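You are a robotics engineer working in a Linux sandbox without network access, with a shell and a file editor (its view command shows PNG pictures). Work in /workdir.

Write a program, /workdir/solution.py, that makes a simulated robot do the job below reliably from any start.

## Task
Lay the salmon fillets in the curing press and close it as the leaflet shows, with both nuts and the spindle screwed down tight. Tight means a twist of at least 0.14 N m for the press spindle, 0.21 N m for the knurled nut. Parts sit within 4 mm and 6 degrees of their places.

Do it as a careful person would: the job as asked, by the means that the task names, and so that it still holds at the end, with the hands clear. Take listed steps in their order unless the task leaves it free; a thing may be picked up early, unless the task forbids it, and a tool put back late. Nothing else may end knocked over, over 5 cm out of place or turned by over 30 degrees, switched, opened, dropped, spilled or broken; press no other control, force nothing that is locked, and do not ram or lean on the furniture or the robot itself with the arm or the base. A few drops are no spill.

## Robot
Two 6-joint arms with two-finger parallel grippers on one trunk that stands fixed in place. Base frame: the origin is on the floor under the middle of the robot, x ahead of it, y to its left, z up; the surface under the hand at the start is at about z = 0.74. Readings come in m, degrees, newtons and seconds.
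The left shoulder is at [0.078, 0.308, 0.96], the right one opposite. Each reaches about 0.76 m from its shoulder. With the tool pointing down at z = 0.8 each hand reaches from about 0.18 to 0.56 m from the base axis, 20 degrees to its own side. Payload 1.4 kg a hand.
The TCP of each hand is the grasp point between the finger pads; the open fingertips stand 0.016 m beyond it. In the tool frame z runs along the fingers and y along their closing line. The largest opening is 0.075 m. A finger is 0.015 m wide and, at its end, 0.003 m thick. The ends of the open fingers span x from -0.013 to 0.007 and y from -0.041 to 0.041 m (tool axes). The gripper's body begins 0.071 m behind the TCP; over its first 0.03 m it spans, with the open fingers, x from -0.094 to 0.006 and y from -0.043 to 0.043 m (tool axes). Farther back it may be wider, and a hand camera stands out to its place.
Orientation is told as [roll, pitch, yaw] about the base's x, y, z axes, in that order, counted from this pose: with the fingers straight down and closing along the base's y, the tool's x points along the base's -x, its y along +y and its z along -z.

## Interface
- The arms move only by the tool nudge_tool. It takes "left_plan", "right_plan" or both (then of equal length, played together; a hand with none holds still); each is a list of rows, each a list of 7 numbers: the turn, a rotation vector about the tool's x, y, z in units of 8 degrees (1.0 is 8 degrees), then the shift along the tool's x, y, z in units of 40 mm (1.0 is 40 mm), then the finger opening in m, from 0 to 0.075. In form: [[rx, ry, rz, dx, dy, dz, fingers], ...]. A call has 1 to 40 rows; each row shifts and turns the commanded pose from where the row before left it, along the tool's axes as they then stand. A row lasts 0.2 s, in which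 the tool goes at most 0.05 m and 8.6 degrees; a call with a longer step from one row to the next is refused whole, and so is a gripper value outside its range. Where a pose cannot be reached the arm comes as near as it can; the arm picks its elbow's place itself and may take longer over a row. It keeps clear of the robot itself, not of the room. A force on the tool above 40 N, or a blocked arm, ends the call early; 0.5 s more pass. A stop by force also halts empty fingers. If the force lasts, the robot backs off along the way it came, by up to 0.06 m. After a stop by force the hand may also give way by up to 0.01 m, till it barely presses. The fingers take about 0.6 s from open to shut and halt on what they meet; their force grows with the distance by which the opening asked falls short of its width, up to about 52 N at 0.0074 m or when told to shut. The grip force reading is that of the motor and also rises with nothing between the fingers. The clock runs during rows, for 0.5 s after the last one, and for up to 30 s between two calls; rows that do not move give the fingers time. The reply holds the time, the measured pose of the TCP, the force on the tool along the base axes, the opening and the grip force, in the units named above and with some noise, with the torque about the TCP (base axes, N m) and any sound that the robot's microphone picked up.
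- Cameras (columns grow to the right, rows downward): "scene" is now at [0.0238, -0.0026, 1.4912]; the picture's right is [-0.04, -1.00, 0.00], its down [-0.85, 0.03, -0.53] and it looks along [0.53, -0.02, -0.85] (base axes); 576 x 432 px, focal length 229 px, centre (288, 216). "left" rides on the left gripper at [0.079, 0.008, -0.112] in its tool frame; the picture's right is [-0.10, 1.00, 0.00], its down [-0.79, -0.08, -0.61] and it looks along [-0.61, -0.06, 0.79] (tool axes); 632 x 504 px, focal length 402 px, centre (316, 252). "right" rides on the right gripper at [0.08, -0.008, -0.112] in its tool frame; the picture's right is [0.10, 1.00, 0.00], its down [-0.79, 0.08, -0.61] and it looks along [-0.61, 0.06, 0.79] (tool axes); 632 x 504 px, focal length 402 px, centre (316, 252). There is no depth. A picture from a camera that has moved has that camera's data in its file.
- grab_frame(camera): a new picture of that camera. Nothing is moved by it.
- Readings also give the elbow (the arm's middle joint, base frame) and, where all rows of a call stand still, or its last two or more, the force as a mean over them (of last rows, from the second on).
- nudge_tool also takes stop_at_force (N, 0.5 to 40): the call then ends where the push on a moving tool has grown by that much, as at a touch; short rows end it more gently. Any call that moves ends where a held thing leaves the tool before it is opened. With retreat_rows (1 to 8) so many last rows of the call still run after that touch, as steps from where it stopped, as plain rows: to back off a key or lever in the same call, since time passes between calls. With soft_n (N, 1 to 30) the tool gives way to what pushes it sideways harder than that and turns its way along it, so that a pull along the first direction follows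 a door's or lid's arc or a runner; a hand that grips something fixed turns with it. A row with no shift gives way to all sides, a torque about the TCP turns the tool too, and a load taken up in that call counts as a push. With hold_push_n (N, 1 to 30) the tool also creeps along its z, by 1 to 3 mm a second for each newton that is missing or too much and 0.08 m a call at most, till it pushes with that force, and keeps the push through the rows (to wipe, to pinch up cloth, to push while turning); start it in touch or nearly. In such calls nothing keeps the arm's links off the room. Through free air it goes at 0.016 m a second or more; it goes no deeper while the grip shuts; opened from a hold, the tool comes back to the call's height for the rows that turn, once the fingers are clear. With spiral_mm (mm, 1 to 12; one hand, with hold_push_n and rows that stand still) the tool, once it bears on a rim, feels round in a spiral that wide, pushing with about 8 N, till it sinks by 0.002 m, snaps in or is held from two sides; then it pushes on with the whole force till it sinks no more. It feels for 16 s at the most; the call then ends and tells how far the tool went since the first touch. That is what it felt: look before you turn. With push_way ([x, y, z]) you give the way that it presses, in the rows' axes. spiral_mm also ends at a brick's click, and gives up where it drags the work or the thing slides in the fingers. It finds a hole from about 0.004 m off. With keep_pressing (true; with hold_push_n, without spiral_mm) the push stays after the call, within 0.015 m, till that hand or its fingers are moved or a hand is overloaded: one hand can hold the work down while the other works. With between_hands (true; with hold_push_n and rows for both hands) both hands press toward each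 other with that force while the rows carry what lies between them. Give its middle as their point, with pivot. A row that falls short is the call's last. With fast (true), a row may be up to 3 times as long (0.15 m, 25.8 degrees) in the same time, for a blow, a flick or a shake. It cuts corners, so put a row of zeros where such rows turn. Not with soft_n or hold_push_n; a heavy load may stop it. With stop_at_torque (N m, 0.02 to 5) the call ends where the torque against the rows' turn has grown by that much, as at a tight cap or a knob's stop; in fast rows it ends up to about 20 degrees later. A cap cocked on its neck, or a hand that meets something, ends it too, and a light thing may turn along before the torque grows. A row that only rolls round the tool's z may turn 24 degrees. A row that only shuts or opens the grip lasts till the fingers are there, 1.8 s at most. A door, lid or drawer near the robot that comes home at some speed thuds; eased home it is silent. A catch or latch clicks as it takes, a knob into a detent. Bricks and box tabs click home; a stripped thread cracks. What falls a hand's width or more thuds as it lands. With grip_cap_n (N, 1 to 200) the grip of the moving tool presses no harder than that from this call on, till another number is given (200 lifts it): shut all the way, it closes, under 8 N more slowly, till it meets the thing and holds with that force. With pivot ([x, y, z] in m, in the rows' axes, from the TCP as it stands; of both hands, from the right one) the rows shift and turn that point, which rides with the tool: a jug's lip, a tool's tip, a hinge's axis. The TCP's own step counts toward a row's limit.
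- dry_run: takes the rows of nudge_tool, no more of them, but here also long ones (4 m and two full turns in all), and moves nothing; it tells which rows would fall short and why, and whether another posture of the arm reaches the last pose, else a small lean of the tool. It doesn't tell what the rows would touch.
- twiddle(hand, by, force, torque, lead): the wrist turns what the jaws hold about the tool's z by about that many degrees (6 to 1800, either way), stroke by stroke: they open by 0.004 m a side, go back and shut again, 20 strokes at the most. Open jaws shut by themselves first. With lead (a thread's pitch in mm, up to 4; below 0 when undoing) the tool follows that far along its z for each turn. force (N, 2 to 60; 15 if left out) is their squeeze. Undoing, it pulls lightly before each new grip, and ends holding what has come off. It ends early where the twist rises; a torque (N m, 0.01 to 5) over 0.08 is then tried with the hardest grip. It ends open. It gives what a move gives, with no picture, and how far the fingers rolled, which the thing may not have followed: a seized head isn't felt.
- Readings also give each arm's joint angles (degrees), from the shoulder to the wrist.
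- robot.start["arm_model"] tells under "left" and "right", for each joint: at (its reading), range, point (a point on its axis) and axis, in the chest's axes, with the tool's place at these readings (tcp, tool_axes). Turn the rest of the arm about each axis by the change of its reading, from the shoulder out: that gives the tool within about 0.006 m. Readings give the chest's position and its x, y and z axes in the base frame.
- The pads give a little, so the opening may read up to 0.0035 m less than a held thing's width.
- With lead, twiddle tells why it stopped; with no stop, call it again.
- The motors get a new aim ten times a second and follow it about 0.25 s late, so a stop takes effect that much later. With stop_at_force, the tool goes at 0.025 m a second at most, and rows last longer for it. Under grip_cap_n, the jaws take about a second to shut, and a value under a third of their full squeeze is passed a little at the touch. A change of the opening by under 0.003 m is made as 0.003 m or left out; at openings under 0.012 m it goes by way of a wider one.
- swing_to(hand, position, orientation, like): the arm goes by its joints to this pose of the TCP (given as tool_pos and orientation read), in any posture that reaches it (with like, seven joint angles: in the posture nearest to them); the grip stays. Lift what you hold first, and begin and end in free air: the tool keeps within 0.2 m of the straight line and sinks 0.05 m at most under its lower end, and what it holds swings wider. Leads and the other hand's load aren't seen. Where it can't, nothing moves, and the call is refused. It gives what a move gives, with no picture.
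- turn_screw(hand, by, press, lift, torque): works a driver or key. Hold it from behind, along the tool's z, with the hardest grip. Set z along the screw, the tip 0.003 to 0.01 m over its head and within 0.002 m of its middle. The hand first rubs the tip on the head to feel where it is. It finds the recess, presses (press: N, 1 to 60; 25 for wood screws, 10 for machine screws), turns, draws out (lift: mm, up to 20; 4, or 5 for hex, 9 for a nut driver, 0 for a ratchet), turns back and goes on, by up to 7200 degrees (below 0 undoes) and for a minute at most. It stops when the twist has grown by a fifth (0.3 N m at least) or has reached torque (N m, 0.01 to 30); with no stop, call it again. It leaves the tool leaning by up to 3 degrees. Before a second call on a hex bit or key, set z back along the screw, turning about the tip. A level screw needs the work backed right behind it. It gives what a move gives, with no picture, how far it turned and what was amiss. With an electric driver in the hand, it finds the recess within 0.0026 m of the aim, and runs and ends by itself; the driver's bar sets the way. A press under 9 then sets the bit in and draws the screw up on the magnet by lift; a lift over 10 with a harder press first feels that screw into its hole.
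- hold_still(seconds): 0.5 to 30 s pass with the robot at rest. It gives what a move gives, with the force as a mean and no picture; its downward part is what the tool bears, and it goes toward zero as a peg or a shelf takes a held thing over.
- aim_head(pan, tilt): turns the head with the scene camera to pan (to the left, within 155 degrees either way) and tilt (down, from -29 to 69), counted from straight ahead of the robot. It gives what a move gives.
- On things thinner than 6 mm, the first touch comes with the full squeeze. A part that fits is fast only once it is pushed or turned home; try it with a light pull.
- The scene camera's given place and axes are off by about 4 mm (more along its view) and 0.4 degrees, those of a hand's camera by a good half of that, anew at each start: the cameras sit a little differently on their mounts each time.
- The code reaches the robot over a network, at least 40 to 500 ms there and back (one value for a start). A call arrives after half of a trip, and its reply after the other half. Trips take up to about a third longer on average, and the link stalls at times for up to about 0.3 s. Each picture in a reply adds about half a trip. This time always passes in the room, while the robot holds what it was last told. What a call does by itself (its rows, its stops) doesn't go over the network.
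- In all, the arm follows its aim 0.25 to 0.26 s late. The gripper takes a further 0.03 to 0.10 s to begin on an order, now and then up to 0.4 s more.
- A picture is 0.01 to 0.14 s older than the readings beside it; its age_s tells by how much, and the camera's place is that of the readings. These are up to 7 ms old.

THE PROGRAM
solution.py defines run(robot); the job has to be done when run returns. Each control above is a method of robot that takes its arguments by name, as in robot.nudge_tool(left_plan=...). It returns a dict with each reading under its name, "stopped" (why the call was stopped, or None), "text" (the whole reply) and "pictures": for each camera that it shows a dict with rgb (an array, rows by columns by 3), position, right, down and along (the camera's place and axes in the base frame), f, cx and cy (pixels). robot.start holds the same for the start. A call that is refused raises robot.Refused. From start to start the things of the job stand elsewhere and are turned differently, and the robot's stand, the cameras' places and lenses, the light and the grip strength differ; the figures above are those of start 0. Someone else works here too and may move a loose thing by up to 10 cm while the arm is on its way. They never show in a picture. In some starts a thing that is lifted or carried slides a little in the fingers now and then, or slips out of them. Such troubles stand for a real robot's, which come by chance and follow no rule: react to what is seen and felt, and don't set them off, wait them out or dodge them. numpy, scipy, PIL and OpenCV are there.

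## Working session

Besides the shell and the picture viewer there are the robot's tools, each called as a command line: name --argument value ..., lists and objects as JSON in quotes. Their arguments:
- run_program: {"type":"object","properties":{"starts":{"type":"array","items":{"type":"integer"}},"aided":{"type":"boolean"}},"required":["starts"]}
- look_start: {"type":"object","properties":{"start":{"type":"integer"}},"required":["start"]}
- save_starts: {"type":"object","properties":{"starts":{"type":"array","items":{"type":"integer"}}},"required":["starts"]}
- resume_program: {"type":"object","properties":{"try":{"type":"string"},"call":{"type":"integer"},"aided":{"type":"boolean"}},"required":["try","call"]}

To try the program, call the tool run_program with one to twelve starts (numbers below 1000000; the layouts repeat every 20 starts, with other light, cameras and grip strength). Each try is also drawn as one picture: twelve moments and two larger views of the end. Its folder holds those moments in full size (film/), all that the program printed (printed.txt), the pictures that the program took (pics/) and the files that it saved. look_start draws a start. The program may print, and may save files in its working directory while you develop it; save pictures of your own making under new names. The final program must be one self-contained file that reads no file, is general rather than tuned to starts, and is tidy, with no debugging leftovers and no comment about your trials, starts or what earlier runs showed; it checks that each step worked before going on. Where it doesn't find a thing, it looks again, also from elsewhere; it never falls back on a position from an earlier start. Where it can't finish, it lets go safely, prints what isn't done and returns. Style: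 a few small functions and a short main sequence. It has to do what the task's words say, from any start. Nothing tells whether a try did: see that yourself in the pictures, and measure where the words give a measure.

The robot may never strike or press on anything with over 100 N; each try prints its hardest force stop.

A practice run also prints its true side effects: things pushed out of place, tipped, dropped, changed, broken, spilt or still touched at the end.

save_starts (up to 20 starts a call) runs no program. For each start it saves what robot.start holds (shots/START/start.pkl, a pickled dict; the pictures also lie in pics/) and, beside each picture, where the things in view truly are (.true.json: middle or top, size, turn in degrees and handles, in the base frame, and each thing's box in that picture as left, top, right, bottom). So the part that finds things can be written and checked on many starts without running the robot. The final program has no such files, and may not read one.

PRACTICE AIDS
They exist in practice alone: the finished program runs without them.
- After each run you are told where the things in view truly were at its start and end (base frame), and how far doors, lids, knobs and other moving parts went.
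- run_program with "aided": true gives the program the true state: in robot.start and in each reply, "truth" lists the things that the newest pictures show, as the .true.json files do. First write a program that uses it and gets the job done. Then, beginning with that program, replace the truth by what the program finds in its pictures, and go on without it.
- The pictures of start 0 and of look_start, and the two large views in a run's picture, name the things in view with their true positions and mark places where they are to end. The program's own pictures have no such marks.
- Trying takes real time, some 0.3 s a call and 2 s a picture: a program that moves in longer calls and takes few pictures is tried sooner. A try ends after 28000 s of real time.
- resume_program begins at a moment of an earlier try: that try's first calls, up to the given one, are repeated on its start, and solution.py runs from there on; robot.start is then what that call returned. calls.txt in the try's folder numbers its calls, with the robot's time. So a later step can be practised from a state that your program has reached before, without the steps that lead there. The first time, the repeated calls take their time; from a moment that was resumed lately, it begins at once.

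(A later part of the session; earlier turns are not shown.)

```bash
cd /workdir && ls && cat build.sh && wc -l src/*.py && cat x0.py && cat x13.py
```

```text
armdata.pkl
armfit.pkl
armfit2.pkl
armfit3.pkl
base.py
body.pkl
build.sh
cal.py
calib.pkl
dev.py
dims.py
e1.py
e2.py
e3.py
e4.py
e5.py
ed.py
errs.py
ev.sh
finger.pkl
hue.pkl
kin.py
lg.sh
lib.py
lk.py
m.sh
main0.py
mock.py
mont.py
mount.pkl
noise.pkl
o1.txt
o2.txt
pics
rec.py
rp.py
runs
shots
slips.py
solution.py
src
src_v1
src_v2
src_v3
src_v4
src_v5
src_v6
src_v7
src_v8
src_v9
st.sh
start0
t1.py
t10.py
t11.py
t12.py
t13.py
t14.py
t15.py
t16.py
t17.py
t18.py
t19.py
t2.py
t20.py
t21.py
t22.py
t23.py
t24.py
t26.py
t27.py
t28.py
t29.py
t3.py
t30.py
t31.py
t32.py
t33.py
t34.py
t35.py
t36.py
t37.py
t38.py
t39.py
t4.py
t40.py
t41.py
t42.py
t43.npy
t43.py
t44.py
t45.py
t46.py
t47.py
t48.py
t49.py
t5.py
t50.py
t51.py
t52.py
t53.py
t54.py
t55.py
t56.py
t57.py
t58.py
t59.py
t6.py
t60.py
t61.py
t62.py
t63.py
t64.py
t65.py
t66.py
t67.py
t68.py
t69.py
t7.py
t70.py
t71.py
t72.py
t73.py
t74.py
t75.py
t76.py
t8.py
t9.py
tr.py
track.py
vis.py
x0.py
x1.py
x10.py
x11.py
x12.py
x13.py
x2.py
x3.py
x4.py
x5.py
x6.py
x7.py
x8.py
x9.py
#!/bin/bash
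# build.sh [experiment.py]: dev build; with "final" the plain program
cd /workdir
if [ "$1" = final ]; then cat src/*.py > solution.py; else (echo "import os; os.environ['OMP_NUM_THREADS']=os.environ['OPENBLAS_NUM_THREADS']='1'"; cat src/*.py dev.py $1) > solution.py; fi
python3 -c "import ast;ast.parse(open('solution.py').read())" && wc -l solution.py
   269 src/a_geom.py
   256 src/b_see.py
   139 src/c_arm.py
   240 src/d_world.py
   154 src/e_move.py
   385 src/f_plan.py
   166 src/g_cell.py
   242 src/h_skill.py
   105 src/i_screw.py
   114 src/m_main.py
  2070 total

def settle(cell, task, t):
    """until it lies normally with a placing grip"""
    w = cell.world; TASK[0] = task
    for i in range(14):
        try:
            empty_hands(cell, task)
            if t not in w.things:
                others = [o for o in w.of(t.kind) if not o.carrier]
                for o in others: w.hand_over(o, cell.base, o.pose, spread(1, 1))
                try: t = cell.locate(t.kind, t.pose[:3, 3])
                finally:
                    for o in others: w.lay(o, o.pose, 2, 2)
            share = inspect(cell, t)
            if t.fallen or share < .8:
                if w.find(cell.last, t, t.pose[:3, 3], share + .06): log('REFOUND'); inspect(cell, t)
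            if abs(lean(t.pose) - lean(t.kind.rests[0])) < 20 or lean(t.pose) < 20:
                if choose(w, t, t.pose, placings(w, cell.arms, t, t.pose, task)): log('RESULT ok', short(t), i, verr(cell, t)); return t
            if g := choose(w, t, t.pose, grips(cell.arms, t.kind, t.pose, True)): take(cell, t, g); set_down(cell, g.arm, task)
            else: draw(cell, t)
        except Trouble as e: print(f'{task.kind.name}: {e}')
    empty_hands(cell, task); log('RESULT FAIL', short(t))
def upset(cell, task, t, rest, nxt):
    global way_down, TILTS, grips
    gr = grips
    w = cell.world; wd, tl = way_down, TILTS; fake = types.SimpleNamespace(rests=(rest,), tumbles=(rest @ spin('y', 1),))
    def ok(tool, rest=rest):
        T = wd(types.SimpleNamespace(rests=(rest,), tumbles=()), rest, tool)[1]; h = hand_spheres(.03); return (apply(T @ tool, h[:, :3])[:, 2] - h[:, 3] - .6 * h[:, 4]).min() > -.002
    try:
        TILTS = tl + (-38, -42, -45, -50); opts = [g for g in grips(cell.arms, t.kind, t.pose, True) if ok(g.tool)]; TILTS = tl
        if not (g := choose(w, t, t.pose, opts)): log('NO UPSET'); return False
        take(cell, t, g); way_down = lambda kind, pose, tool: (1, wd(fake, rest, tool)[1])
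        if nxt is not None: grips = lambda *a: [g for g in gr(*a) if ok(g.tool, nxt)]
        set_down(cell, g.arm, task); t.fallen = True; way_down = wd; grips = gr
        with contextlib.suppress(Trouble): inspect(cell, t)
        log('UPSET', short(t), verr(cell, t)); return True
    except Trouble as e: print(f'upset: {e}')
    finally: way_down, TILTS, grips = wd, tl, gr
def _run(robot):
    cell = Cell(robot); steps = leaflet(cell); cell.survey(); w = cell.world; n = start_no()
    T = {k.kind: k for st in steps for k in st}
    for kind, ks in ((SPINDLE, (0,)), (NUT, (0, 1)[:1 + n % 2]), (CAP, (0, 1)) if n % 3 else (COLLAR, (0,))):
        with contextlib.suppress(Trouble):
            t = settle(cell, T[kind], cell.locate(kind, np.array([.4, 0, 0])))
            if not t: continue
            for k in ks:
                if not upset(cell, T[kind], t, kind.tumbles[k], kind.tumbles[1] if k < ks[-1] else None): break
            w.forget(t)
            if kind is NUT and n % 4 == 0:
                w.find(cell.overview(), t, t.pose[:3, 3])
                for o in w.of(NUT):
                    if o is not t: w.hand_over(o, cell.base, o.pose, spread(1, 1))
                install(cell, T[kind]); log('RESULT nut on', verr(cell, t))
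            else: settle(cell, T[kind], t)
    cell.clear()
SIDE_SITES[CAP] += sites(37, 11, 25, [(-4, 0)], (0, 180), 1); SIDE_SITES[NUT] += sites(30, 8, 22, [(-5, 0)], (0, 180), 1)
```

```bash
cd /workdir && cat src/m_main.py src/h_skill.py
```

```text
# ---------------------------------------------------------------- the job

class Task:
    """A part's seat on its support (mm), the height over it at which the part enters, and the twist that it needs.
    A screw's seat is where its thread begins."""

    def __init__(self, kind, support, x, y, z, turn=0, entry=0, torque=0):
        self.kind, self.support, self.seat = kind, support, shift(x / 1000, y / 1000, z / 1000) @ spin('z', turn)
        self.entry, self.hover, self.torque = entry / 1000, max(entry + 15, 30) / 1000, torque
        self.thing, self.tried = None, []

    def goal(self):
        return self.support.pose @ self.seat

    @property
    def tolerance(self):
        """How far off its seat the part may be left; the margin for errors of sight shrinks with each attempt."""
        return min(.004, .003 + .0003 * max(0, len(self.tried) - 1))

    def met_by(self, thing, within=.003):
        """Whether the thing is in this place. A fitted part is when it has come down."""
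        off = inv(self.goal()) @ thing.pose
        height = max(off[2, 3], 0) if self.torque else abs(off[2, 3])
        turn = wrap(heading(off[:3, 0]), 180) * (self.kind.period == 180)
        return norm(off[:2, 3]) < within * (1 + (self.kind in FITTED)) and height < within and abs(turn) < 4.5 and lean(off) < 5


def leaflet(cell):
    """The leaflet's steps, each with its parts."""
    base, plate = cell.base, cell.stock[STOCK.index(PLATE)]
    return [[Task(DISH, base, 0, 0, 24, entry=6)], [Task(RACK, base, 0, 0, 28, entry=32)],
            [Task(SACHET, base, 0, 0, 36, 90), *(Task(FILLET, base, end * 46, 0, 36, 90, 18) for end in ENDS)],
            [Task(kind, base, x, y, 62) for kind, x, y in
             ((CUCUMBER, 46, -23), (LEMON, -46, -23), (LEMON, 46, 23), (CUCUMBER, -46, 23))],
            [Task(PLATE, base, 0, 0, 72, entry=14)], [Task(CAP, plate, 0, 0, 17.5, entry=8.5)],
            [Task(BEAM, base, 0, 0, 128.2, entry=36)],
            [Task(COLLAR, base, end * STUD_X, 0, 148.2, entry=16) for end in ENDS],
            [Task(NUT, base, end * STUD_X, 0, 164, torque=.21) for end in ENDS],
            [Task(SPINDLE, base, 0, 0, 128.2, entry=21, torque=.14)]]


def advance(cell, thing, task):
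    """Puts the thing in its place, or if no grip allows that, somewhere handier."""
    world, pose = cell.world, thing.pose
    if grip := choose(world, thing, pose, placings(world, cell.arms, thing, pose, task)):
        take(cell, thing, grip)
        task.tried.append((grip.arm, grip.final))
        put(cell, grip.arm, task)
    elif grip := choose(world, thing, pose, grips(cell.arms, thing.kind, pose, True)):
        take(cell, thing, grip)
        set_down(cell, grip.arm, task)
    elif pose[2, 3] < TABLE + .02:
        draw(cell, thing)
    else:
        task.tried.append((None, None))
        raise Trouble(f'the {thing.kind.name} cannot be gripped')


def install(cell, task):
    """Works at a part until a look shows it in its place."""
    if task.thing and task.met_by(task.thing, task.tolerance + .0008):
        return
    thing, task.thing = task.thing, None
    if thing:
        cell.world.hand_over(thing, None, thing.pose, spread(1, 1))
    for _ in range(36):
        try:
            empty_hands(cell, task)
            thing = cell.locate(task.kind, task.goal()[:3, 3])
            share = inspect(cell, thing)
            if task.met_by(thing, task.tolerance):
                task.thing = thing
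                return cell.world.hand_over(thing, cell.base, thing.pose, spread(.5, .5))
            if thing.fallen or share < .8 and thing.pose[2, 3] < TABLE + .02:
                if cell.world.find(cell.last, thing, thing.pose[:3, 3], share + .06):
                    inspect(cell, thing)
            advance(cell, thing, task)
        except Trouble as trouble:
            print(f'{task.kind.name}: {trouble}')
    empty_hands(cell, task)
    raise Trouble(f'the {task.kind.name} is not in its place')


def fasten(cell, task):
    """Works at a screw until it is tight."""
    for _ in range(4):
        install(cell, task)
        try:
            return tighten(cell, task)
        except Trouble as trouble:
            print(f'{task.kind.name}: {trouble}')
    raise Trouble(f'the {task.kind.name} is not tight')


def run(robot):
    cell = Cell(robot)
    steps = leaflet(cell)
    try:
        cell.survey()
        while steps:
            # Twice round, as a part may nudge its neighbour.
            for task in steps[0] * 2:
                install(cell, task)
            for task in steps[0]:
                if task.torque:
                    fasten(cell, task)
            steps.pop(0)
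        print('The press is packed and screwed down.')
    except Trouble as trouble:
        print(f'Stopped, as {trouble}. Not done:', ', '.join(task.kind.name for step in steps for task in step))
    with contextlib.suppress(Trouble):
        cell.clear()


# ---------------------------------------------------------------- taking and putting

# Soft parts are squeezed no harder than this (N). Fitted parts go on or into another with little play.
SOFT = {FILLET: 6, LEMON: 2, CUCUMBER: 2, SACHET: 5}
FITTED = (CAP, BEAM, COLLAR, NUT, SPINDLE)
CROSS = np.array([[1, 0, 0], [-1, 0, 0], [0, 1, 0], [0, -1, 0]])
FINGERTIPS = [0, 0, .01] + .025 * CROSS
DITHER = [(0, 0), (0, 0), (.001, 0), (-.0005, .0009), (-.0005, -.0009), (-.0015, 0), (.0008, .0013), (.0008, -.0013)]


def confirm(cell, arm, thing):
    """Looks whether the thing still lies where it was. Gives how well it fits."""
    before = thing.pose
    share = cell.look(arm, thing).get(thing, 1)
    if share < .45 and not thing.carrier:
        cell.world.forget(thing)
        thing.fallen = True
        raise Trouble(f'the {thing.kind.name} is not where it was')
    if thing.kind.distance(apply(inv(before) @ thing.pose, thing.kind.skin)).max() > .008:
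        raise Trouble(f'the {thing.kind.name} has moved')
    return share


def inspect(cell, thing):
    """Takes a close look at a thing, with the hand that is there already or else the one on its side."""
    arm = cell.out if norm(cell.out.tool[:3, 3] - thing.pose[:3, 3]) < .2 else cell.arms[int(thing.pose[1, 3] < cell.base.pose[1, 3])]
    cell.park(arm.other)
    cell.out = arm
    cell.watch(arm, thing)
    return confirm(cell, arm, thing)


def approach(cell, arm, thing, tool, opening, stops=(0,)):
    """Brings the tool down to a pose that counts from the thing, with a look and a trim at some heights over it."""
    cell.go(arm, above(arm, thing.pose @ tool, HOVER), opening)
    confirm(cell, arm, thing)
    arm.trim(above(arm, thing.pose @ tool, HOVER), FINGERTIPS, .0022)
    for height in stops:
        arm.glide(above(arm, thing.pose @ tool, height), .008)
        confirm(cell, arm, thing)
        arm.trim(above(arm, thing.pose @ tool, height), FINGERTIPS, .0015)


def rise(arm, height=HOVER):
    arm.follow(climb(arm, arm.tool, arm.tool[2, 3] + height) or [arm.q], .01)


def take(cell, thing, grip):
    arm, narrow = grip.arm, grip.opening < grip.width + grip.slant + .01
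    approach(cell, arm, thing, grip.tool, grip.opening, (grip.depth + .005, 0) if narrow else (0,))
    arm.shut(grip_cap_n=SOFT.get(thing.kind, 200))
    if not grip.fits(arm.width):
        arm.let_go(grip.opening)
        rise(arm)
        cell.world.unsettle(thing, 6, 10)
        raise Trouble(f'the fingers have missed the {thing.kind.name}')
    cell.world.attach(thing, arm, grip.site)
    arm.load, arm.grip, arm.origin = thing, grip, arm.tool
    rise(arm, HOVER + .015 * (thing.kind is SPINDLE))
    check_hold(cell, arm)


def check_hold(cell, arm, witness=False):
    """Measures how the load sits in the hand; the other hand may watch too."""
    thing = arm.load
    cell.world.unsettle(thing, .3, 1.5)
    shares = [cell.look(eye).get(thing) for eye in (arm, arm.other)[:1 + witness]]
    if not arm.grip.fits(arm.width) or max([share for share in shares if share is not None], default=1) < .45:
        raise Trouble(f'the {thing.kind.name} is not in the hand as it should be')


def align(cell, arm, goal, within):
    """Brings the load to a pose, which is reckoned anew after each look."""
    thing = arm.load
    for _ in range(3):
        check_hold(cell, arm, True)
        tool, corners = goal() @ inv(thing.place), apply(thing.place, CROSS * np.maximum(thing.kind.box[1], .02))
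        miss = norm(arm.miss(tool, corners), axis=1).max()
        arm.trim(tool, corners, within)
        if miss < within + .002:
            return


def release(cell, arm, z=None):
    """Opens as far as there is room and leaves the load to rest, at the height z if that is known."""
    thing, space = arm.load, Space(cell.world, arm)
    pose, arm.load = thing.pose, None
    if z is None:
        cell.world.lay(thing, pose, 2, 3)
    else:
        cell.world.hand_over(thing, None, level(pose, z), spread((1.2, 1.2, .6), (.6, .6, 1.5)))
    arm.let_go(arm.grip.width + max(gap for gap in (.003, .005, .009, .014)
                                    if gap < .004 or space.clearances(arm.q, arm.grip.width + gap).min() > .7))
    rise(arm)


def feel(cell, arm, goal, mouth, aside, depth):
    """Lines the load up over the goal and lets a point of it sink that much deeper, with a small wiggle."""
    thing = arm.load
    arm.glide(shift(z=.005) @ goal() @ inv(thing.place), .004)
    align(cell, arm, lambda: shift(*aside, .005) @ goal(), .0014)
    way = apply(goal(), mouth) - apply(thing.pose, mouth) + [*aside, 0]
    wiggle = [depth * np.array([.05 * i * np.cos(i), .05 * i * np.sin(i), -.3 - .07 * i]) for i in range(9)]
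    arm.creep(apply(thing.place, mouth), way + [(0, 0, .002), (0, 0, 0), *wiggle, (0, 0, -depth)])
    cell.world.unsettle(cell.base, .7, .7)
    check_hold(cell, arm, True)


def peck(cell, arm, goal, mouth):
    """Lets a point of the load find into its fit, which it enters with the load at the goal.
    While it still rides high, the hand tries again a little aside."""
    for aside in DITHER:
        feel(cell, arm, goal, mouth, aside, .006)
        if (apply(arm.load.pose, mouth) - apply(goal(), mouth))[2] < -.002:
            return
    raise Trouble(f'the {arm.load.kind.name} does not go on')


def sink(cell, arm, seat):
    """Lowers the load to just over its seat. Gives how high any of it has stayed."""
    thing = arm.load
    arm.glide(seat(.0025) @ inv(thing.place), .005, True)
    check_hold(cell, arm, True)
    return (apply(inv(seat(0)) @ thing.pose, thing.kind.skin) - thing.kind.skin)[:, 2].max()


def lower(cell, arm, seat, entry):
    """Lowers the load into a loose fit; where it rides on the rim, it is lifted and lined up anew."""
    thing = arm.load
    for _ in range(3):
        arm.glide(seat(entry + .006) @ inv(thing.place), .006)
        align(cell, arm, lambda: seat(entry + .006), .0013)
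        if sink(cell, arm, seat) < .009:
            corners = apply(thing.place, CROSS * np.maximum(thing.kind.box[1], .02))
            return arm.trim(seat(.002) @ inv(thing.place), corners, .0016)
    raise Trouble(f'the {thing.kind.name} does not go down')


def thread(cell, arm, seat, entry):
    """Works the load into a close fit, the beam with one end after the other, and slides it down."""
    kind = arm.load.kind
    far = STUD_X / 1000 * (1 if arm.grip.tool[0, 3] < 0 else -1)
    for _ in range(3):
        for x in (far, -far) if kind is BEAM else (0,):
            peck(cell, arm, lambda: seat(entry) @ shift(x) @ spin('y', 2.2 * np.sign(x)) @ shift(-x), [x, 0, 0])
        if any(sink(cell, arm, seat) < least for least in (.009, .009, max(.009, entry - .007))):
            return
    raise Trouble(f'the {kind.name} does not go down')


def put(cell, arm, task):
    """Lowers the load to its seat while the other hand watches."""
    thing, turn = arm.load, arm.grip.final @ inv(arm.grip.tool)

    def seat(z):
        return shift(z=z) @ task.goal() @ turn
    cell.go(arm, seat(task.hover) @ inv(thing.place))
    check_hold(cell, arm)
    ahead = [arm.joints(seat(0) @ spin('z', turn) @ inv(thing.place)) for turn in (0, -30, -60)[:3 if thing.kind is NUT else 1]]
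    arm.ahead = [q for q in ahead if q is not None]
    cell.watch(arm.other, thing)
    arm.ahead = []
    align(cell, arm, lambda: seat(task.hover), .0025)
    q = arm.joints(seat(.002) @ inv(thing.place))
    if q is None or Space(cell.world, arm).clearances(q, arm.grip.width).min() < .3:
        raise Trouble(f'the {thing.kind.name} has shifted in the hand')
    if thing.kind is NUT:
        start_thread(cell, arm, seat)
        return release(cell, arm, thing.pose[2, 3])
    (thread if thing.kind in FITTED else lower)(cell, arm, seat, task.entry)
    release(cell, arm, seat(0)[2, 3])
    cell.look(arm.other)


def put_back(cell, arm):
    """Leaves the load where it was taken, to be sought anew. It goes down the way that it came up."""
    thing = arm.load
    for height in (HOVER, .1, .2, .3):
        with contextlib.suppress(Trouble):
            cell.go(arm, above(arm, arm.origin, height))
            break
    else:
        raise Trouble(f'the {arm.name} arm has no clear way')
    arm.follow((climb(arm, arm.origin, arm.tool[2, 3]) or [arm.q])[::-1], .01)
    with contextlib.suppress(Trouble):
        arm.glide(shift(z=.002) @ arm.origin, .006, True)
    release(cell, arm)
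    cell.world.unsettle(thing, 6, 10)


def set_down(cell, arm, task):
    """Lays the load on a free part of the table, or failing that back where it was taken."""
    thing = arm.load
    try:
        check_hold(cell, arm)
        spot = free_spot(cell.world, arm, task)
        cell.go(arm, above(arm, spot @ inv(thing.place), .02))
        check_hold(cell, arm)
        arm.glide(spot @ inv(thing.place), .006, True)
    except Trouble:
        if not still_held(cell, arm):
            raise
        return put_back(cell, arm)
    release(cell, arm)


def draw(cell, thing):
    """Draws a thing that cannot be gripped closer with the closed fingertips."""
    arm, catch, path, end = choose_pull(cell.world, cell.arms, thing)
    tool = inv(thing.pose) @ catch
    thing.catches.append(path[0])
    approach(cell, arm, thing, tool, 0, (.004,))
    down = shift(z=-.006 if thing.kind is BEAM else -.004) @ thing.pose @ tool
    arm.follow(arm.line(*(shift(*move) @ down for move in path - path[0])), .007, True)
    rise(arm)
    cell.world.lay(thing, end, 10, 10)
    cell.world.forget(thing)
    cell.world.find(arm.view(), thing, end[:3, 3])


def still_held(cell, arm):
    """Feels whether the load is there after a trouble; a lost one is forgotten."""
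    arm.shut()
    if not arm.holding:
        thing, arm.load = arm.load, None
        thing.fallen = True
        cell.world.lay(thing, level(thing.pose, TABLE), 10, 10)
        cell.world.forget(thing)
    return arm.holding


def empty_hands(cell, task):
    """Gets both hands empty after a trouble. A load that has reached its place stays there."""
    for arm in cell.arms:
        if arm.load and still_held(cell, arm):
            cell.look(arm)
            if task.met_by(arm.load):
                release(cell, arm, arm.load.pose[2, 3])
            else:
                set_down(cell, arm, task)
```

```bash
cd /workdir && cat src/f_plan.py
```

```text
# ---------------------------------------------------------------- clearance and routes

@functools.cache
def hand_spheres(opening):
    """Spheres on the gripper, in the tool's frame: rows of x, y, z, radius and the clearance wanted."""
    points = [*skin_of(slab(100, 86, -90, -71, '', x=-44).size, .013)]
    for sections in (finger(opening, side) for side in ENDS):
        for a, b, c, d in [*sections, *(sections[1:] + sections[:-1]) / 2]:
            count = 2 + int((a - d)[0] / .009)
            points += [*np.linspace(a, d, count), *np.linspace(b, c, count)]
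    spheres = np.vstack([np.c_[points, np.zeros(len(points))],
                         np.linspace([-.044, 0, -.115, .03], [-.044, 0, -.166, .03], 4),
                         np.linspace([-.015, 0, -.115, .008], [.07, 0, -.112, .008], 8),
                         [[.08, y, -.112, .017] for y in (-.008, .008)]])
    return np.c_[spheres, .002 + .045 * np.minimum(norm(spheres[:, :3] - [0, 0, .016], axis=1), .2)]


def spine(links):
    """Points along the middle of the forearm, the wrist and the hand."""
    return np.vstack([apply(links[2], np.linspace([.06, 0, .06], [.22, 0, .06], 6)), apply(links[3], [[0, 0, 0], [0, 0, -.04]]),
                      apply(links[4], [[.03, 0, 0], [.06, 0, 0]]),
                      apply(links[6], [[-.044, 0, -.14], [-.044, 0, -.08], [0, 0, 0], [.05, 0, -.112]])])


class Space:
    """An arm's obstacles: the table, the parts, the robot's trunk, and the other arm if it stays beside.
    One part may be left out, or taken to lie at another pose."""

    def __init__(self, world, arm, without=None, at=None, beside=False):
        bodies = [(thing.kind, thing.pose) for thing in world.things if thing is not without and thing.carrier is not arm]
        bodies += [] if at is None else [(without.kind, at)]
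        self.arm, self.bodies = arm, [(kind, T[:3, 3], inv(T)) for kind, T in bodies]
        self.other = np.vstack([spine(arm.other.links(q)) for q in (arm.other.q, *arm.other.ahead)]) if beside else 9 * UP

    def gaps(self, spheres):
        """The distance to the table and to each near part, as a share of what is wanted. A fillet gives a little."""
        points, radii, wanted = spheres[:, :3], spheres[:, 3], spheres[:, 4]
        low, high = points.min(0), points.max(0)
        gaps = [((points[:, 2] - TABLE - radii) / wanted).min()]
        for kind, centre, back in self.bodies:
            if norm(centre - np.clip(centre, low, high)) < kind.radius + .06:
                local = apply(back, points)
                k = (abs(local - kind.box[0]) - kind.box[1]).max(1) < radii + 3 * wanted
                if k.any():
                    gaps.append(((kind.distance(local[k]) + .002 * (kind is FILLET) - radii[k]) / wanted[k]).min())
        return np.array(gaps)

    def clearances(self, q, opening, load=None):
        """The same for the whole arm and its load. The fingertips may all but brush the ground."""
        links = shift(z=.002) @ self.arm.stance() @ self.arm.links(q + self.arm.slack(q))
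        hand, middle = hand_spheres(round(opening, 3)), spine(links)
        spheres = [np.c_[apply(links[6], hand[:, :3]), hand[:, 3:]], np.c_[middle[:10], np.tile([.036, .01], (10, 1))]]
        if load:
            skin = apply(load.place, load.kind.skin)
            spheres.append(np.c_[apply(links[6], skin), 0 * skin[:, 0], .004 + .04 * norm(skin, axis=1)])
        apart = norm(middle[:, None] - self.other, axis=-1).min()
        x, y, z = spheres[0][:, :3].T
        trunk = min(np.hypot(x - .06, abs(y) - .3)[z < 1.05].min(initial=1) - .13, x[z < .9].min(initial=1) - .17)
        return np.r_[self.gaps(np.vstack(spheres)), (apart - .13) / .015, trunk / .015]

    def room(self, path, opening, load):
        return min((self.clearances(q, opening, load).min() for q in path), default=9)

    def crowding(self, q, opening):
        """The cost of a posture for its want of room, and for being like one that the arm has failed to reach."""
        gaps, failures = self.clearances(q, opening), sum(abs(q - failed).max() < 10 for failed in self.arm.failed)
        return (np.maximum(0, 2.5 - gaps) ** 3).sum() / 4 + 3 * failures if gaps.min() > .4 else np.inf

    def open_above(self, T, opening, load):
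        path = climb(self.arm, T, max(TABLE + .22, T[2, 3] + .04))
        return path is not None and self.room(path, opening, load) > .45


def strain(q):
    """The cost of a posture near the arm's limits."""
    if q is None:
        return np.inf
    return (max(0, 50 - q[2]) / 25) ** 2 + (q[5] / 120) ** 2 * .3 + (q[5] / 120) ** 8 + ((q[4] - 90) / 80) ** 4 + (q[3] / 90) ** 8


def climb(arm, T, z):
    """Joint angles on the way from T up to the height z. Where the reach ends, the hand tips outward, then draws back."""
    path, give = [], 0
    outward = shift(*T[:3, 3]) @ spin('z', heading(T[:3, 3] - arm.shoulder))
    for rise in np.linspace(0, z - T[2, 3], 2 + int((z - T[2, 3]) / .02))[1:] if z > T[2, 3] else []:
        while True:
            q = arm.joints(outward @ shift(-.005 * max(0, give - 12), 0, rise) @ spin('y', -1.5 * min(give, 12)) @ inv(outward) @ T)
            if q is not None and q[2] > 19 + min(8, 70 * rise):
                break
            if (give := give + 1) > 50:
                return None
        path.append(q)
    return path


def above(arm, T, height):
    """The pose that the arm comes to when it climbs from T."""
    path = climb(arm, T, T[2, 3] + height)
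    if path is None:
        raise Trouble(f'the {arm.name} arm cannot reach that far')
    return arm.true_pose(path[-1]) if path else T


def route(world, arm, goal, opening, margin=1., bend=(0, 0, 0)):
    """The lowest clear way to a pose: the legs up, across and down, each as joint angles and a step.
    On the way across, the shoulder, elbow and wrist may bend aside by some degrees."""
    space, end, best = Space(world, arm, beside=True), arm.joints(goal), (-np.inf, None)
    if end is None:
        raise Trouble(f'the {arm.name} arm cannot reach that far')
    openings = arm.width, max(arm.width, opening), max(arm.width * bool(arm.load), opening)
    up, down = [], []
    for z in TABLE + np.array([0, .09, .13, .17, .21, .25, .29, .33]):
        up, down = climb(arm, arm.tool, z) or up, climb(arm, goal, z) or down
        a, b = [arm.q, *up][-1], [end, *down][-1]
        t = np.linspace(0, 1, 3 + int((abs(b - a).max() + norm(bend)) / 2.5))[:, None]
        across = a + t * (b - a) + np.sin(np.pi * t) * np.r_[0, bend, 0, 0]
        legs = up, list(np.clip(across, *JOINT_RANGE)), [end, *down][-2::-1]
        rooms = [space.room(leg, width, arm.load) for leg, width in zip(legs, openings)]
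        worth = min(rooms[1], 2.5 * rooms[2], 2.5) + min(3 * rooms[0], 1)
        least = min(margin, space.room([a], openings[1], arm.load) - .1)
        if rooms[1] > least and rooms[2] > .4 * margin and worth > best[0] + .05:
            best = worth, [(leg, top * np.clip(room / 2, .4, 1)) for leg, room, top in zip(legs, rooms, (.025, .04, .025))]
        if worth == 3.5:
            break
    if best[1] is None:
        raise Trouble(f'the {arm.name} arm has no clear way')
    return best[1] if best[1][2][0] else best[1][:2]


# ---------------------------------------------------------------- grips

def sites(width, low, high, spots=((0, 0),), turns=(0,), cost=0, swing=0, origin=np.eye(4)):
    """Where a part is gripped (mm): at spots, across a width, with the fingertips down to low and the pads
    touching up to high. At turn 0 the fingers close along y; in a rough grip they may come askew by the swing."""
    return [(cost + (x / 60) ** 2 * (len(spots) > 1), origin @ shift(x / 1000, y / 1000, (low + high) / 2000) @ spin('z', turn),
             width / 1000, (high - low) / 1000, swing) for x, y in spots for turn in turns]


HOVER = .035
PAD = np.array([(x, 0, z) for z in range(-4, 17, 2) for x in np.linspace(np.interp(-z, -FINGER_Z, FINGER_BACK), 6.8, 5)]) / 1000
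TILTS = (-30, -15, 0, 10, 20, 30, 38, 45, 50, 54, 58)
SITES = {
    DISH: sites(2.5, 12, 36, [(x, 57.75) for x in (-30, 0, 30)], (0, 180)) + sites(2.5, 12, 36, [(90.75, 0)], (90, 270), 1),
    RACK: sites(3, 32, 58, [(84.2, 0)], (90, 270)) + sites(32, 32, 58, [(84.2, 0)], (0, 180), 1),
    SACHET: [site for low in (3, 6, 8)
             for site in sites(22, low, 16, [(x, 0) for x in (-12, 0, 12)], cost=(low / 6) ** 2, swing=42)],
    FILLET: [site for x in (0, -8, 8, -12, 12) for low in (4, 8, 12) if abs(x) + low < 22
             for site in sites(48, low, 24, [(x, 0)], cost=(x / 7) ** 2 + low / 8, swing=42)],
    LEMON: sites(42, 3, 10), CUCUMBER: sites(41, 3, 10), CAP: sites(37, 2, 14),
    PLATE: sites(27.5, 10, 26, turns=range(0, 180, 15)),
    BEAM: sites(38, 2, 20, [(x, 0) for x in (-95, -75, -50, -25, 0, 25, 50, 75, 95)]),
    COLLAR: sites(28, 1.5, 9), NUT: sites(30, 4, 16), SPINDLE: sites(47, 60, 75, turns=(0, 15, 30, 45))}
# The same for parts on their side or head, counted from the ground under them.
SIDE_SITES = {kind: sites(width, low, low + 14, [(0, 0), (4, 0)], (0, 180))
              for kind, width, low in ((CAP, 37, 11), (COLLAR, 28, 7), (NUT, 30, 8))}
SIDE_SITES[SPINDLE] = sites(47, 14, 34, [(5, 0)], (0, 180))
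HEAD_SITES = {CAP: sites(37, 2, 14), NUT: sites(30, 1.5, 11), SPINDLE: sites(11.5, 48, 64, turns=(0, 15, 30, 45))}
# To fetch a spindle that lies far off, its shaft and the faces of its knob will do.
KNOB = LYING @ shift(z=.0666) @ spin('y', -90)
FETCH_SITES = [site for x, low, cost in ((-30, 7, 0), (-40, 5, 1), (-48, 3, 3))
               for site in sites(11.5, low, low + 11, [(x, 0)], (0, 180), cost, 42)]
FETCH_SITES += [site for side in ENDS for y, low in ((14, 6), (9, 11))
                for site in sites(15, low, low + 8, [(0, side * y)], (-90 * side,), 2, 42, KNOB)]


class Grip(collections.namedtuple('Grip', 'cost arm site tool width depth slant final opening', defaults=(0, None, None))):
    """Site and tool count from the thing, final is the tool's pose counted from the seat.
    Fingers that come askew need the slant on top of the width."""

    def fits(self, opening):
        return min(.75 * self.width, self.width - .0014) < opening < self.width + self.slant + .005


@functools.cache
def grip_at(depth, tilt, swing):
    """The tool's pose in a site's frame, tilted about the closing line, which is level but may be swung."""
    R = spin('z', swing) @ spin('y', -tilt) @ DOWNWARD
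    pad = apply(R, PAD)
    middle = pad[pad[:, 2] < pad[:, 2].min() + depth].mean(0)
    return shift(-middle[0], -middle[1], -depth / 2 - pad[:, 2].min()) @ R


def way_down(kind, pose, tool, tips=(0,)):
    """How a thing that is taken from this pose, with the tool's pose counted from it, is best laid on the table:
    how often it then still has to be turned over, its pose there, and that in which it is let go, which may be tipped."""
    rests, hand, turns = (kind.rests[0], *kind.tumbles), hand_spheres(.03), np.array([spin('z', a) for a in range(0, 360, 5)])
    for needed, rest in enumerate(rests[:1 + np.argmin([abs(lean(rest) - lean(pose)) for rest in rests])]):
        ups = (rest @ turns @ tool)[:, 2]
        rest = rest @ turns[np.argmin(abs(ups[:, 1]) + ups[:, 2]) * sideways(rest)]
        for tip in tips:
            T = rest @ tool @ spin('y', tip) @ inv(tool)
            T = shift(*(apply(rest, kind.box[0]) - apply(T, kind.box[0]))[:2], -apply(T, kind.skin)[:, 2].min() * bool(tip)) @ T
            if (apply(T @ tool, hand[:, :3])[:, 2] - hand[:, 3] - .6 * hand[:, 4]).min() > -.002:
                return needed, rest, T
    return needed, rest, rest


def grips(arms, kind, pose, rough=False):
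    """Ways to hold a thing that lies at this pose, cheapest first. Rough ones serve to fetch it or to turn it over."""
    rest, places, tilts, found = kind.rest_like(pose), SITES[kind], TILTS, []
    tumbled = lean(rest) > lean(kind.rests[0]) + 1
    if lean(rest):
        places = SIDE_SITES[kind] + FETCH_SITES * (rough and kind is SPINDLE) if sideways(rest) else HEAD_SITES[kind]
        tilts += (62, 65, -38, -42, -45, -50, -58) if tumbled else (62, 65)
    for (cost, site, width, depth, most), tilt, swing in itertools.product(places, tilts, (0, -15, 15, -30, 30, -42, 42)):
        if abs(swing) <= most * rough:
            tool = inv(rest) @ site @ grip_at(depth, tilt, swing)
            cost += (tilt / 45) ** 2 + (tilt < 0) + (swing / 15) ** 2 + (rough and tumbled and 8 * way_down(kind, pose, tool)[0])
            found += [Grip(cost, arm, inv(rest) @ site, tool, width, depth, .0004 * abs(swing)) for arm in arms]
    return sorted(found, key=lambda grip: grip.cost)


def best_pose(space, poses, openings, spares, limit=30):
    """The cheapest of these tool poses that has room, and reach for some spare moves: cost, index, opening."""
    arm, best = space.arm, (limit, None, None)
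    for cost, i, q in sorted((strain(q), i, q) for i, q in enumerate(map(arm.joints, poses))):
        if cost >= best[0]:
            break
        if all(arm.joints(spare @ poses[i]) is not None for spare in spares):
            best = min([best] + [(cost + space.crowding(q, opening), i, opening) for opening in openings], key=lambda b: b[0])
    return best


def placings(world, arms, thing, pose, task):
    """The grips of a thing that lies at this pose which can bring it to its seat, cheapest and untried first."""
    goal, spaces, found = task.goal(), {arm: Space(world, arm, thing) for arm in arms}, []
    turns = [spin('z', turn) for turn in range(0, 360, 180 if thing.kind.period == 180 else 15)]
    swings = [goal @ spin('z', turn) @ inv(goal) @ shift(.003, 0, 0) for turn in (-30, -60) if thing.kind is NUT]
    spares = [shift(.006, 0, task.hover), *swings]
    spares += [shift(.004, 0, task.hover) @ goal @ spin('y', 4 * end) @ inv(goal) for end in ENDS if thing.kind is BEAM]
    for grip in grips(arms, thing.kind, pose):
        space, load = spaces[grip.arm], Thing(thing.kind, inv(grip.tool))
        cost, i, _ = best_pose(space, [goal @ turn @ grip.tool for turn in turns], [grip.width + .003], spares)
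        if i is not None and space.open_above(shift(z=task.hover) @ goal @ turns[i] @ grip.tool, grip.width, load):
            final = turns[i] @ grip.tool
            cost += sum(space.crowding(grip.arm.joints(move @ goal @ final), grip.width) for move in swings)
            cost += 2 * sum(arm is grip.arm and np.allclose(tried, final, atol=.01) for arm, tried in task.tried)
            found.append(grip._replace(cost=grip.cost + cost, final=final))
    return sorted(found, key=lambda grip: grip.cost)


def choose(world, thing, pose, options, limit=30):
    """The best of these grips that can take the thing where it lies, if any."""
    spaces, best = {arm: Space(world, arm, thing, pose) for arm in {grip.arm for grip in options}}, None
    turns = [spin('z', turn) for turn in range(0, 360, 360 if sideways(pose) else thing.kind.period or 15)]
    spare = shift(.002, 0, .045 if thing.kind is SPINDLE and lean(pose) < 45 else .02)
    for grip in itertools.takewhile(lambda grip: grip.cost < limit, options):
        space, openings = spaces[grip.arm], [min(grip.width + grip.slant + gap, OPEN) for gap in (.0045, .007, .013, .022)]
        cost, i, opening = best_pose(space, [pose @ turn @ grip.tool for turn in turns], openings, [spare], limit - grip.cost)
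        if i is not None and space.open_above(pose @ turns[i] @ grip.tool, opening, None):
            limit = grip.cost + cost
            best = grip._replace(cost=limit, site=turns[i] @ grip.site, tool=turns[i] @ grip.tool, opening=opening)
    return best


# ---------------------------------------------------------------- handier places

def awkward(arm, kind, T):
    """The cost of a place on the table: things lie best at a handy distance, pointing at the shoulder."""
    way = T[:3, 3] - arm.shoulder
    turn = wrap(bearing(T) - heading(way), 360 if kind is SPINDLE else kind.period or 1)
    return ((norm(way[:2]) - .38) / .08) ** 2 + (turn / 35) ** 2


def elbow_room(world, space, kind, T):
    """The least distance of a thing at T from the table's edge and from other things."""
    skin = apply(T, kind.skin)
    inside = min(cv2.pointPolygonTest(world.rim, p, True) for p in cv2.convexHull(np.float32(skin[:, :2]))[:, 0]) - .005
    return min(inside, .02 * space.gaps(np.c_[skin, np.tile([0, .02], (len(skin), 1))])[1:].min(initial=3))


def free_spot(world, arm, task):
    """The place on the table for the arm's load from which it is best taken to its seat."""
    thing, space, found = arm.load, Space(world, arm), []
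    kind = thing.kind
    needed, rest, tipped = way_down(kind, thing.pose, inv(thing.place), (0, 6, -6, 12, -12, 20, -20))
    arms = arm, arm.other
    options = grips(arms, kind, rest, True) if needed else placings(world, arms, thing, shift(z=TABLE) @ rest, task)
    takers = {grip.arm: grip.cost for grip in options[::-1]} or {arm: 0}
    spots = [shift(*arm.shoulder[:2], TABLE) @ spin('z', azimuth) @ shift(radius) @ spin('z', turn) @ rest
             for radius in np.arange(.3, .66, .035) for azimuth in range(-63, 64, 7) for turn in range(0, 360, 20)]
    places = collections.Counter()
    for T in sorted(spots, key=lambda T: min(cost + awkward(taker, kind, T) for taker, cost in takers.items())):
        tool = T @ inv(rest) @ tipped @ inv(thing.place)
        place = (*T[:2, 3] // .03, bearing(T) // 30 * (kind.period > 0 or sideways(T)))
        q = arm.joints(shift(z=.004) @ tool)
        if places[place] < 3 and strain(q) < 3 and (room := elbow_room(world, space, kind, T)) > .008:
            cost = strain(q) + max(0, 3 - room / .012) ** 2 + space.crowding(q, arm.width + .012)
            if cost < np.inf and space.open_above(shift(z=.02) @ tool, arm.width, thing):
                grip = choose(world, thing, T, options)
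                found.append((cost + (grip.cost if grip else 40 + awkward(arm, kind, T)), tool @ thing.place))
                places[place] += 1
        if len(found) > (25 if any(cost < 30 for cost, _ in found) else 120):
            break
    if not found:
        raise Trouble(f'there is no place to set the {kind.name} down')
    return min(found, key=lambda item: item[0])[1]


def touches(arm, point, rolls):
    """Tool poses that set the closed fingertips' lowest edge on a point."""
    for tilt, roll, aside in itertools.product((25, 35, 45, 52, 57, 61, 65, 70, 75), rolls, (0, -15, 15, -30, 30, -50, 50)):
        T = hand_pose((0, 0, 0), heading(point - arm.shoulder) + aside, tilt, roll)
        tips = apply(T, [finger(0, side)[0] for side in ENDS]).reshape(-1, 3)
        yield shift(*point - tips[tips[:, 2] < tips[:, 2].min() + .0005].mean(0)) @ T


def pulls(arm, thing):
    """Ways to draw a thing with the fingertips: a cost, the point where they catch it and the legs of their path.
    The beam is hooked by a hole, other things behind their far edge or as near to that as the arm gets.
    A lying spindle is better rolled round its tip, by a push on its knob, hub or shaft."""
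    def leg(degrees, length):
        return spin('z', degrees)[:3, 0] * length
    if thing.kind is BEAM:
        ways = [leg(degrees, length) for degrees in range(0, 360, 30) for length in (.05, .1, .15)]
        for end, first, second in itertools.product(ENDS, ways, ways):
            if first @ second > 0:
                yield 10 * (norm(first) + norm(second)), apply(thing.pose, [end * STUD_X / 1000, 0, .02]), (first, second)
        return
    if thing.kind is SPINDLE and sideways(thing.pose):
        tip = shift(*thing.pose[:3, 3]) @ spin('z', bearing(thing.pose))
        side = np.sign(wrap(bearing(thing.pose) - heading(tip[:3, 3] - arm.shoulder)))
        for (x, y, z), turn in itertools.product(((.064, .029, .028), (.048, .018, .02), (.04, .014, .012)), (35, 50)):
            arc = [apply(tip @ spin('z', side * a), [x, -side * y, z]) for a in (0, turn / 2, turn)]
            yield -15 - 100 * x - turn / 4, arc[0], np.diff(arc, axis=0)
    skin = apply(thing.pose, np.vstack([skin_of(size, .003) for size in thing.kind.solids]))
    middle = skin.mean(0)
    for aside, short, length in itertools.product(range(-100, 101, 25), np.arange(0, .045, .007), (.03, .05, .08, .12)):
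        way = leg(heading(arm.shoulder - middle) + aside, 1)
        strip = skin[abs(np.cross(skin - middle, way)[:, 2]) < .005]
        point = middle + way * (((strip - middle) @ way).min() - .008 + short)
        yield 200 * short + (aside / 30) ** 2 + 30 * max(0, length - .08), np.r_[point[:2], strip[:, 2].max()], (way * length,)


def trail(thing, point, legs):
    """The poses that the thing takes as it is drawn; a long one follows like a trailer."""
    T, poses = thing.pose, []
    for step in (leg / count for leg in legs for count in [round(norm(leg) / .01)] for _ in range(count)):
        tail = (T[:3, 3] - point) * [1, 1, 0]
        turn = np.degrees(np.cross(step, tail)[2] / norm(tail) / {BEAM: .19, SPINDLE: .07}.get(thing.kind, np.inf))
        T, point = shift(*point + step) @ spin('z', turn) @ shift(*-point) @ T, point + step
        poses.append(T)
    return poses


def clear_pulls(world, arms, thing):
    """The pulls that have room, handiest and untried first:
    the arm, the tool's pose at the catch, the fingertips' path and the thing's last pose."""
    spaces, starts = {arm: Space(world, arm, thing) for arm in arms}, {}
    options = [(cost + awkward(arm, thing.kind, poses[-1]) + 5 * repeats, arm, point, legs, poses) for arm in arms
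               for cost, point, legs in pulls(arm, thing) if norm((point - arm.shoulder)[:2]) < .78
               for poses, repeats in [(trail(thing, point, legs), sum(norm(point - p) < .008 for p in thing.catches))]]
    least = min(.005, elbow_room(world, spaces[arms[0]], thing.kind, thing.pose) - .001)
    for _, arm, point, legs, poses in sorted(options, key=lambda option: option[0]):
        space = spaces[arm]

        def cost(T):
            q = arm.joints(T)
            return np.inf if q is None or arm.joints(shift(z=.012) @ T) is None else strain(q) + space.crowding(q, 0)
        if (key := (arm, *point)) not in starts:
            found = [(cost(T), T) for T in touches(arm, point, (0, -45, 45) + (-90, 90) * (thing.kind is not BEAM))
                     if thing.kind.distance(apply(inv(thing.pose) @ T, hand_spheres(0)[:, :3])).min() > -.001]
            starts[key] = [T for c, T in sorted(found, key=lambda item: item[0]) if c < np.inf and space.open_above(T, 0, None)]
        if starts[key] and all(elbow_room(world, space, thing.kind, T) > least for T in poses[::-1]):
            moves = np.cumsum([0 * UP, *np.repeat(legs, 4, 0) / 4], 0)
            costs = [max(cost(shift(*move) @ T) for move in moves) for T in starts[key][:12]]
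            if min(costs) < cost(starts[key][0]) + 2:
                yield arm, starts[key][np.argmin(costs)], point + moves[::4], poses[-1]


def choose_pull(world, arms, thing):
    """The handiest pull after which the thing can be gripped, or else has the freest way to the robot."""
    found = []
    for pull in itertools.islice(clear_pulls(world, arms, thing), 40):
        arm, _, _, end = pull
        if len(found) < 12 and choose(world, thing, end, grips(arms, thing.kind, end, True), 12):
            return pull
        way = spin('z', heading(arm.shoulder - end[:3, 3]))[:3, 0]
        room = min(elbow_room(world, Space(world, arm, thing), thing.kind, shift(*way * far) @ end) for far in (.02, .04, .06))
        found.append((min(room, .008), pull))
    if not found:
        raise Trouble(f'the {thing.kind.name} is out of reach')
    return max(found, key=lambda item: item[0])[1]
```

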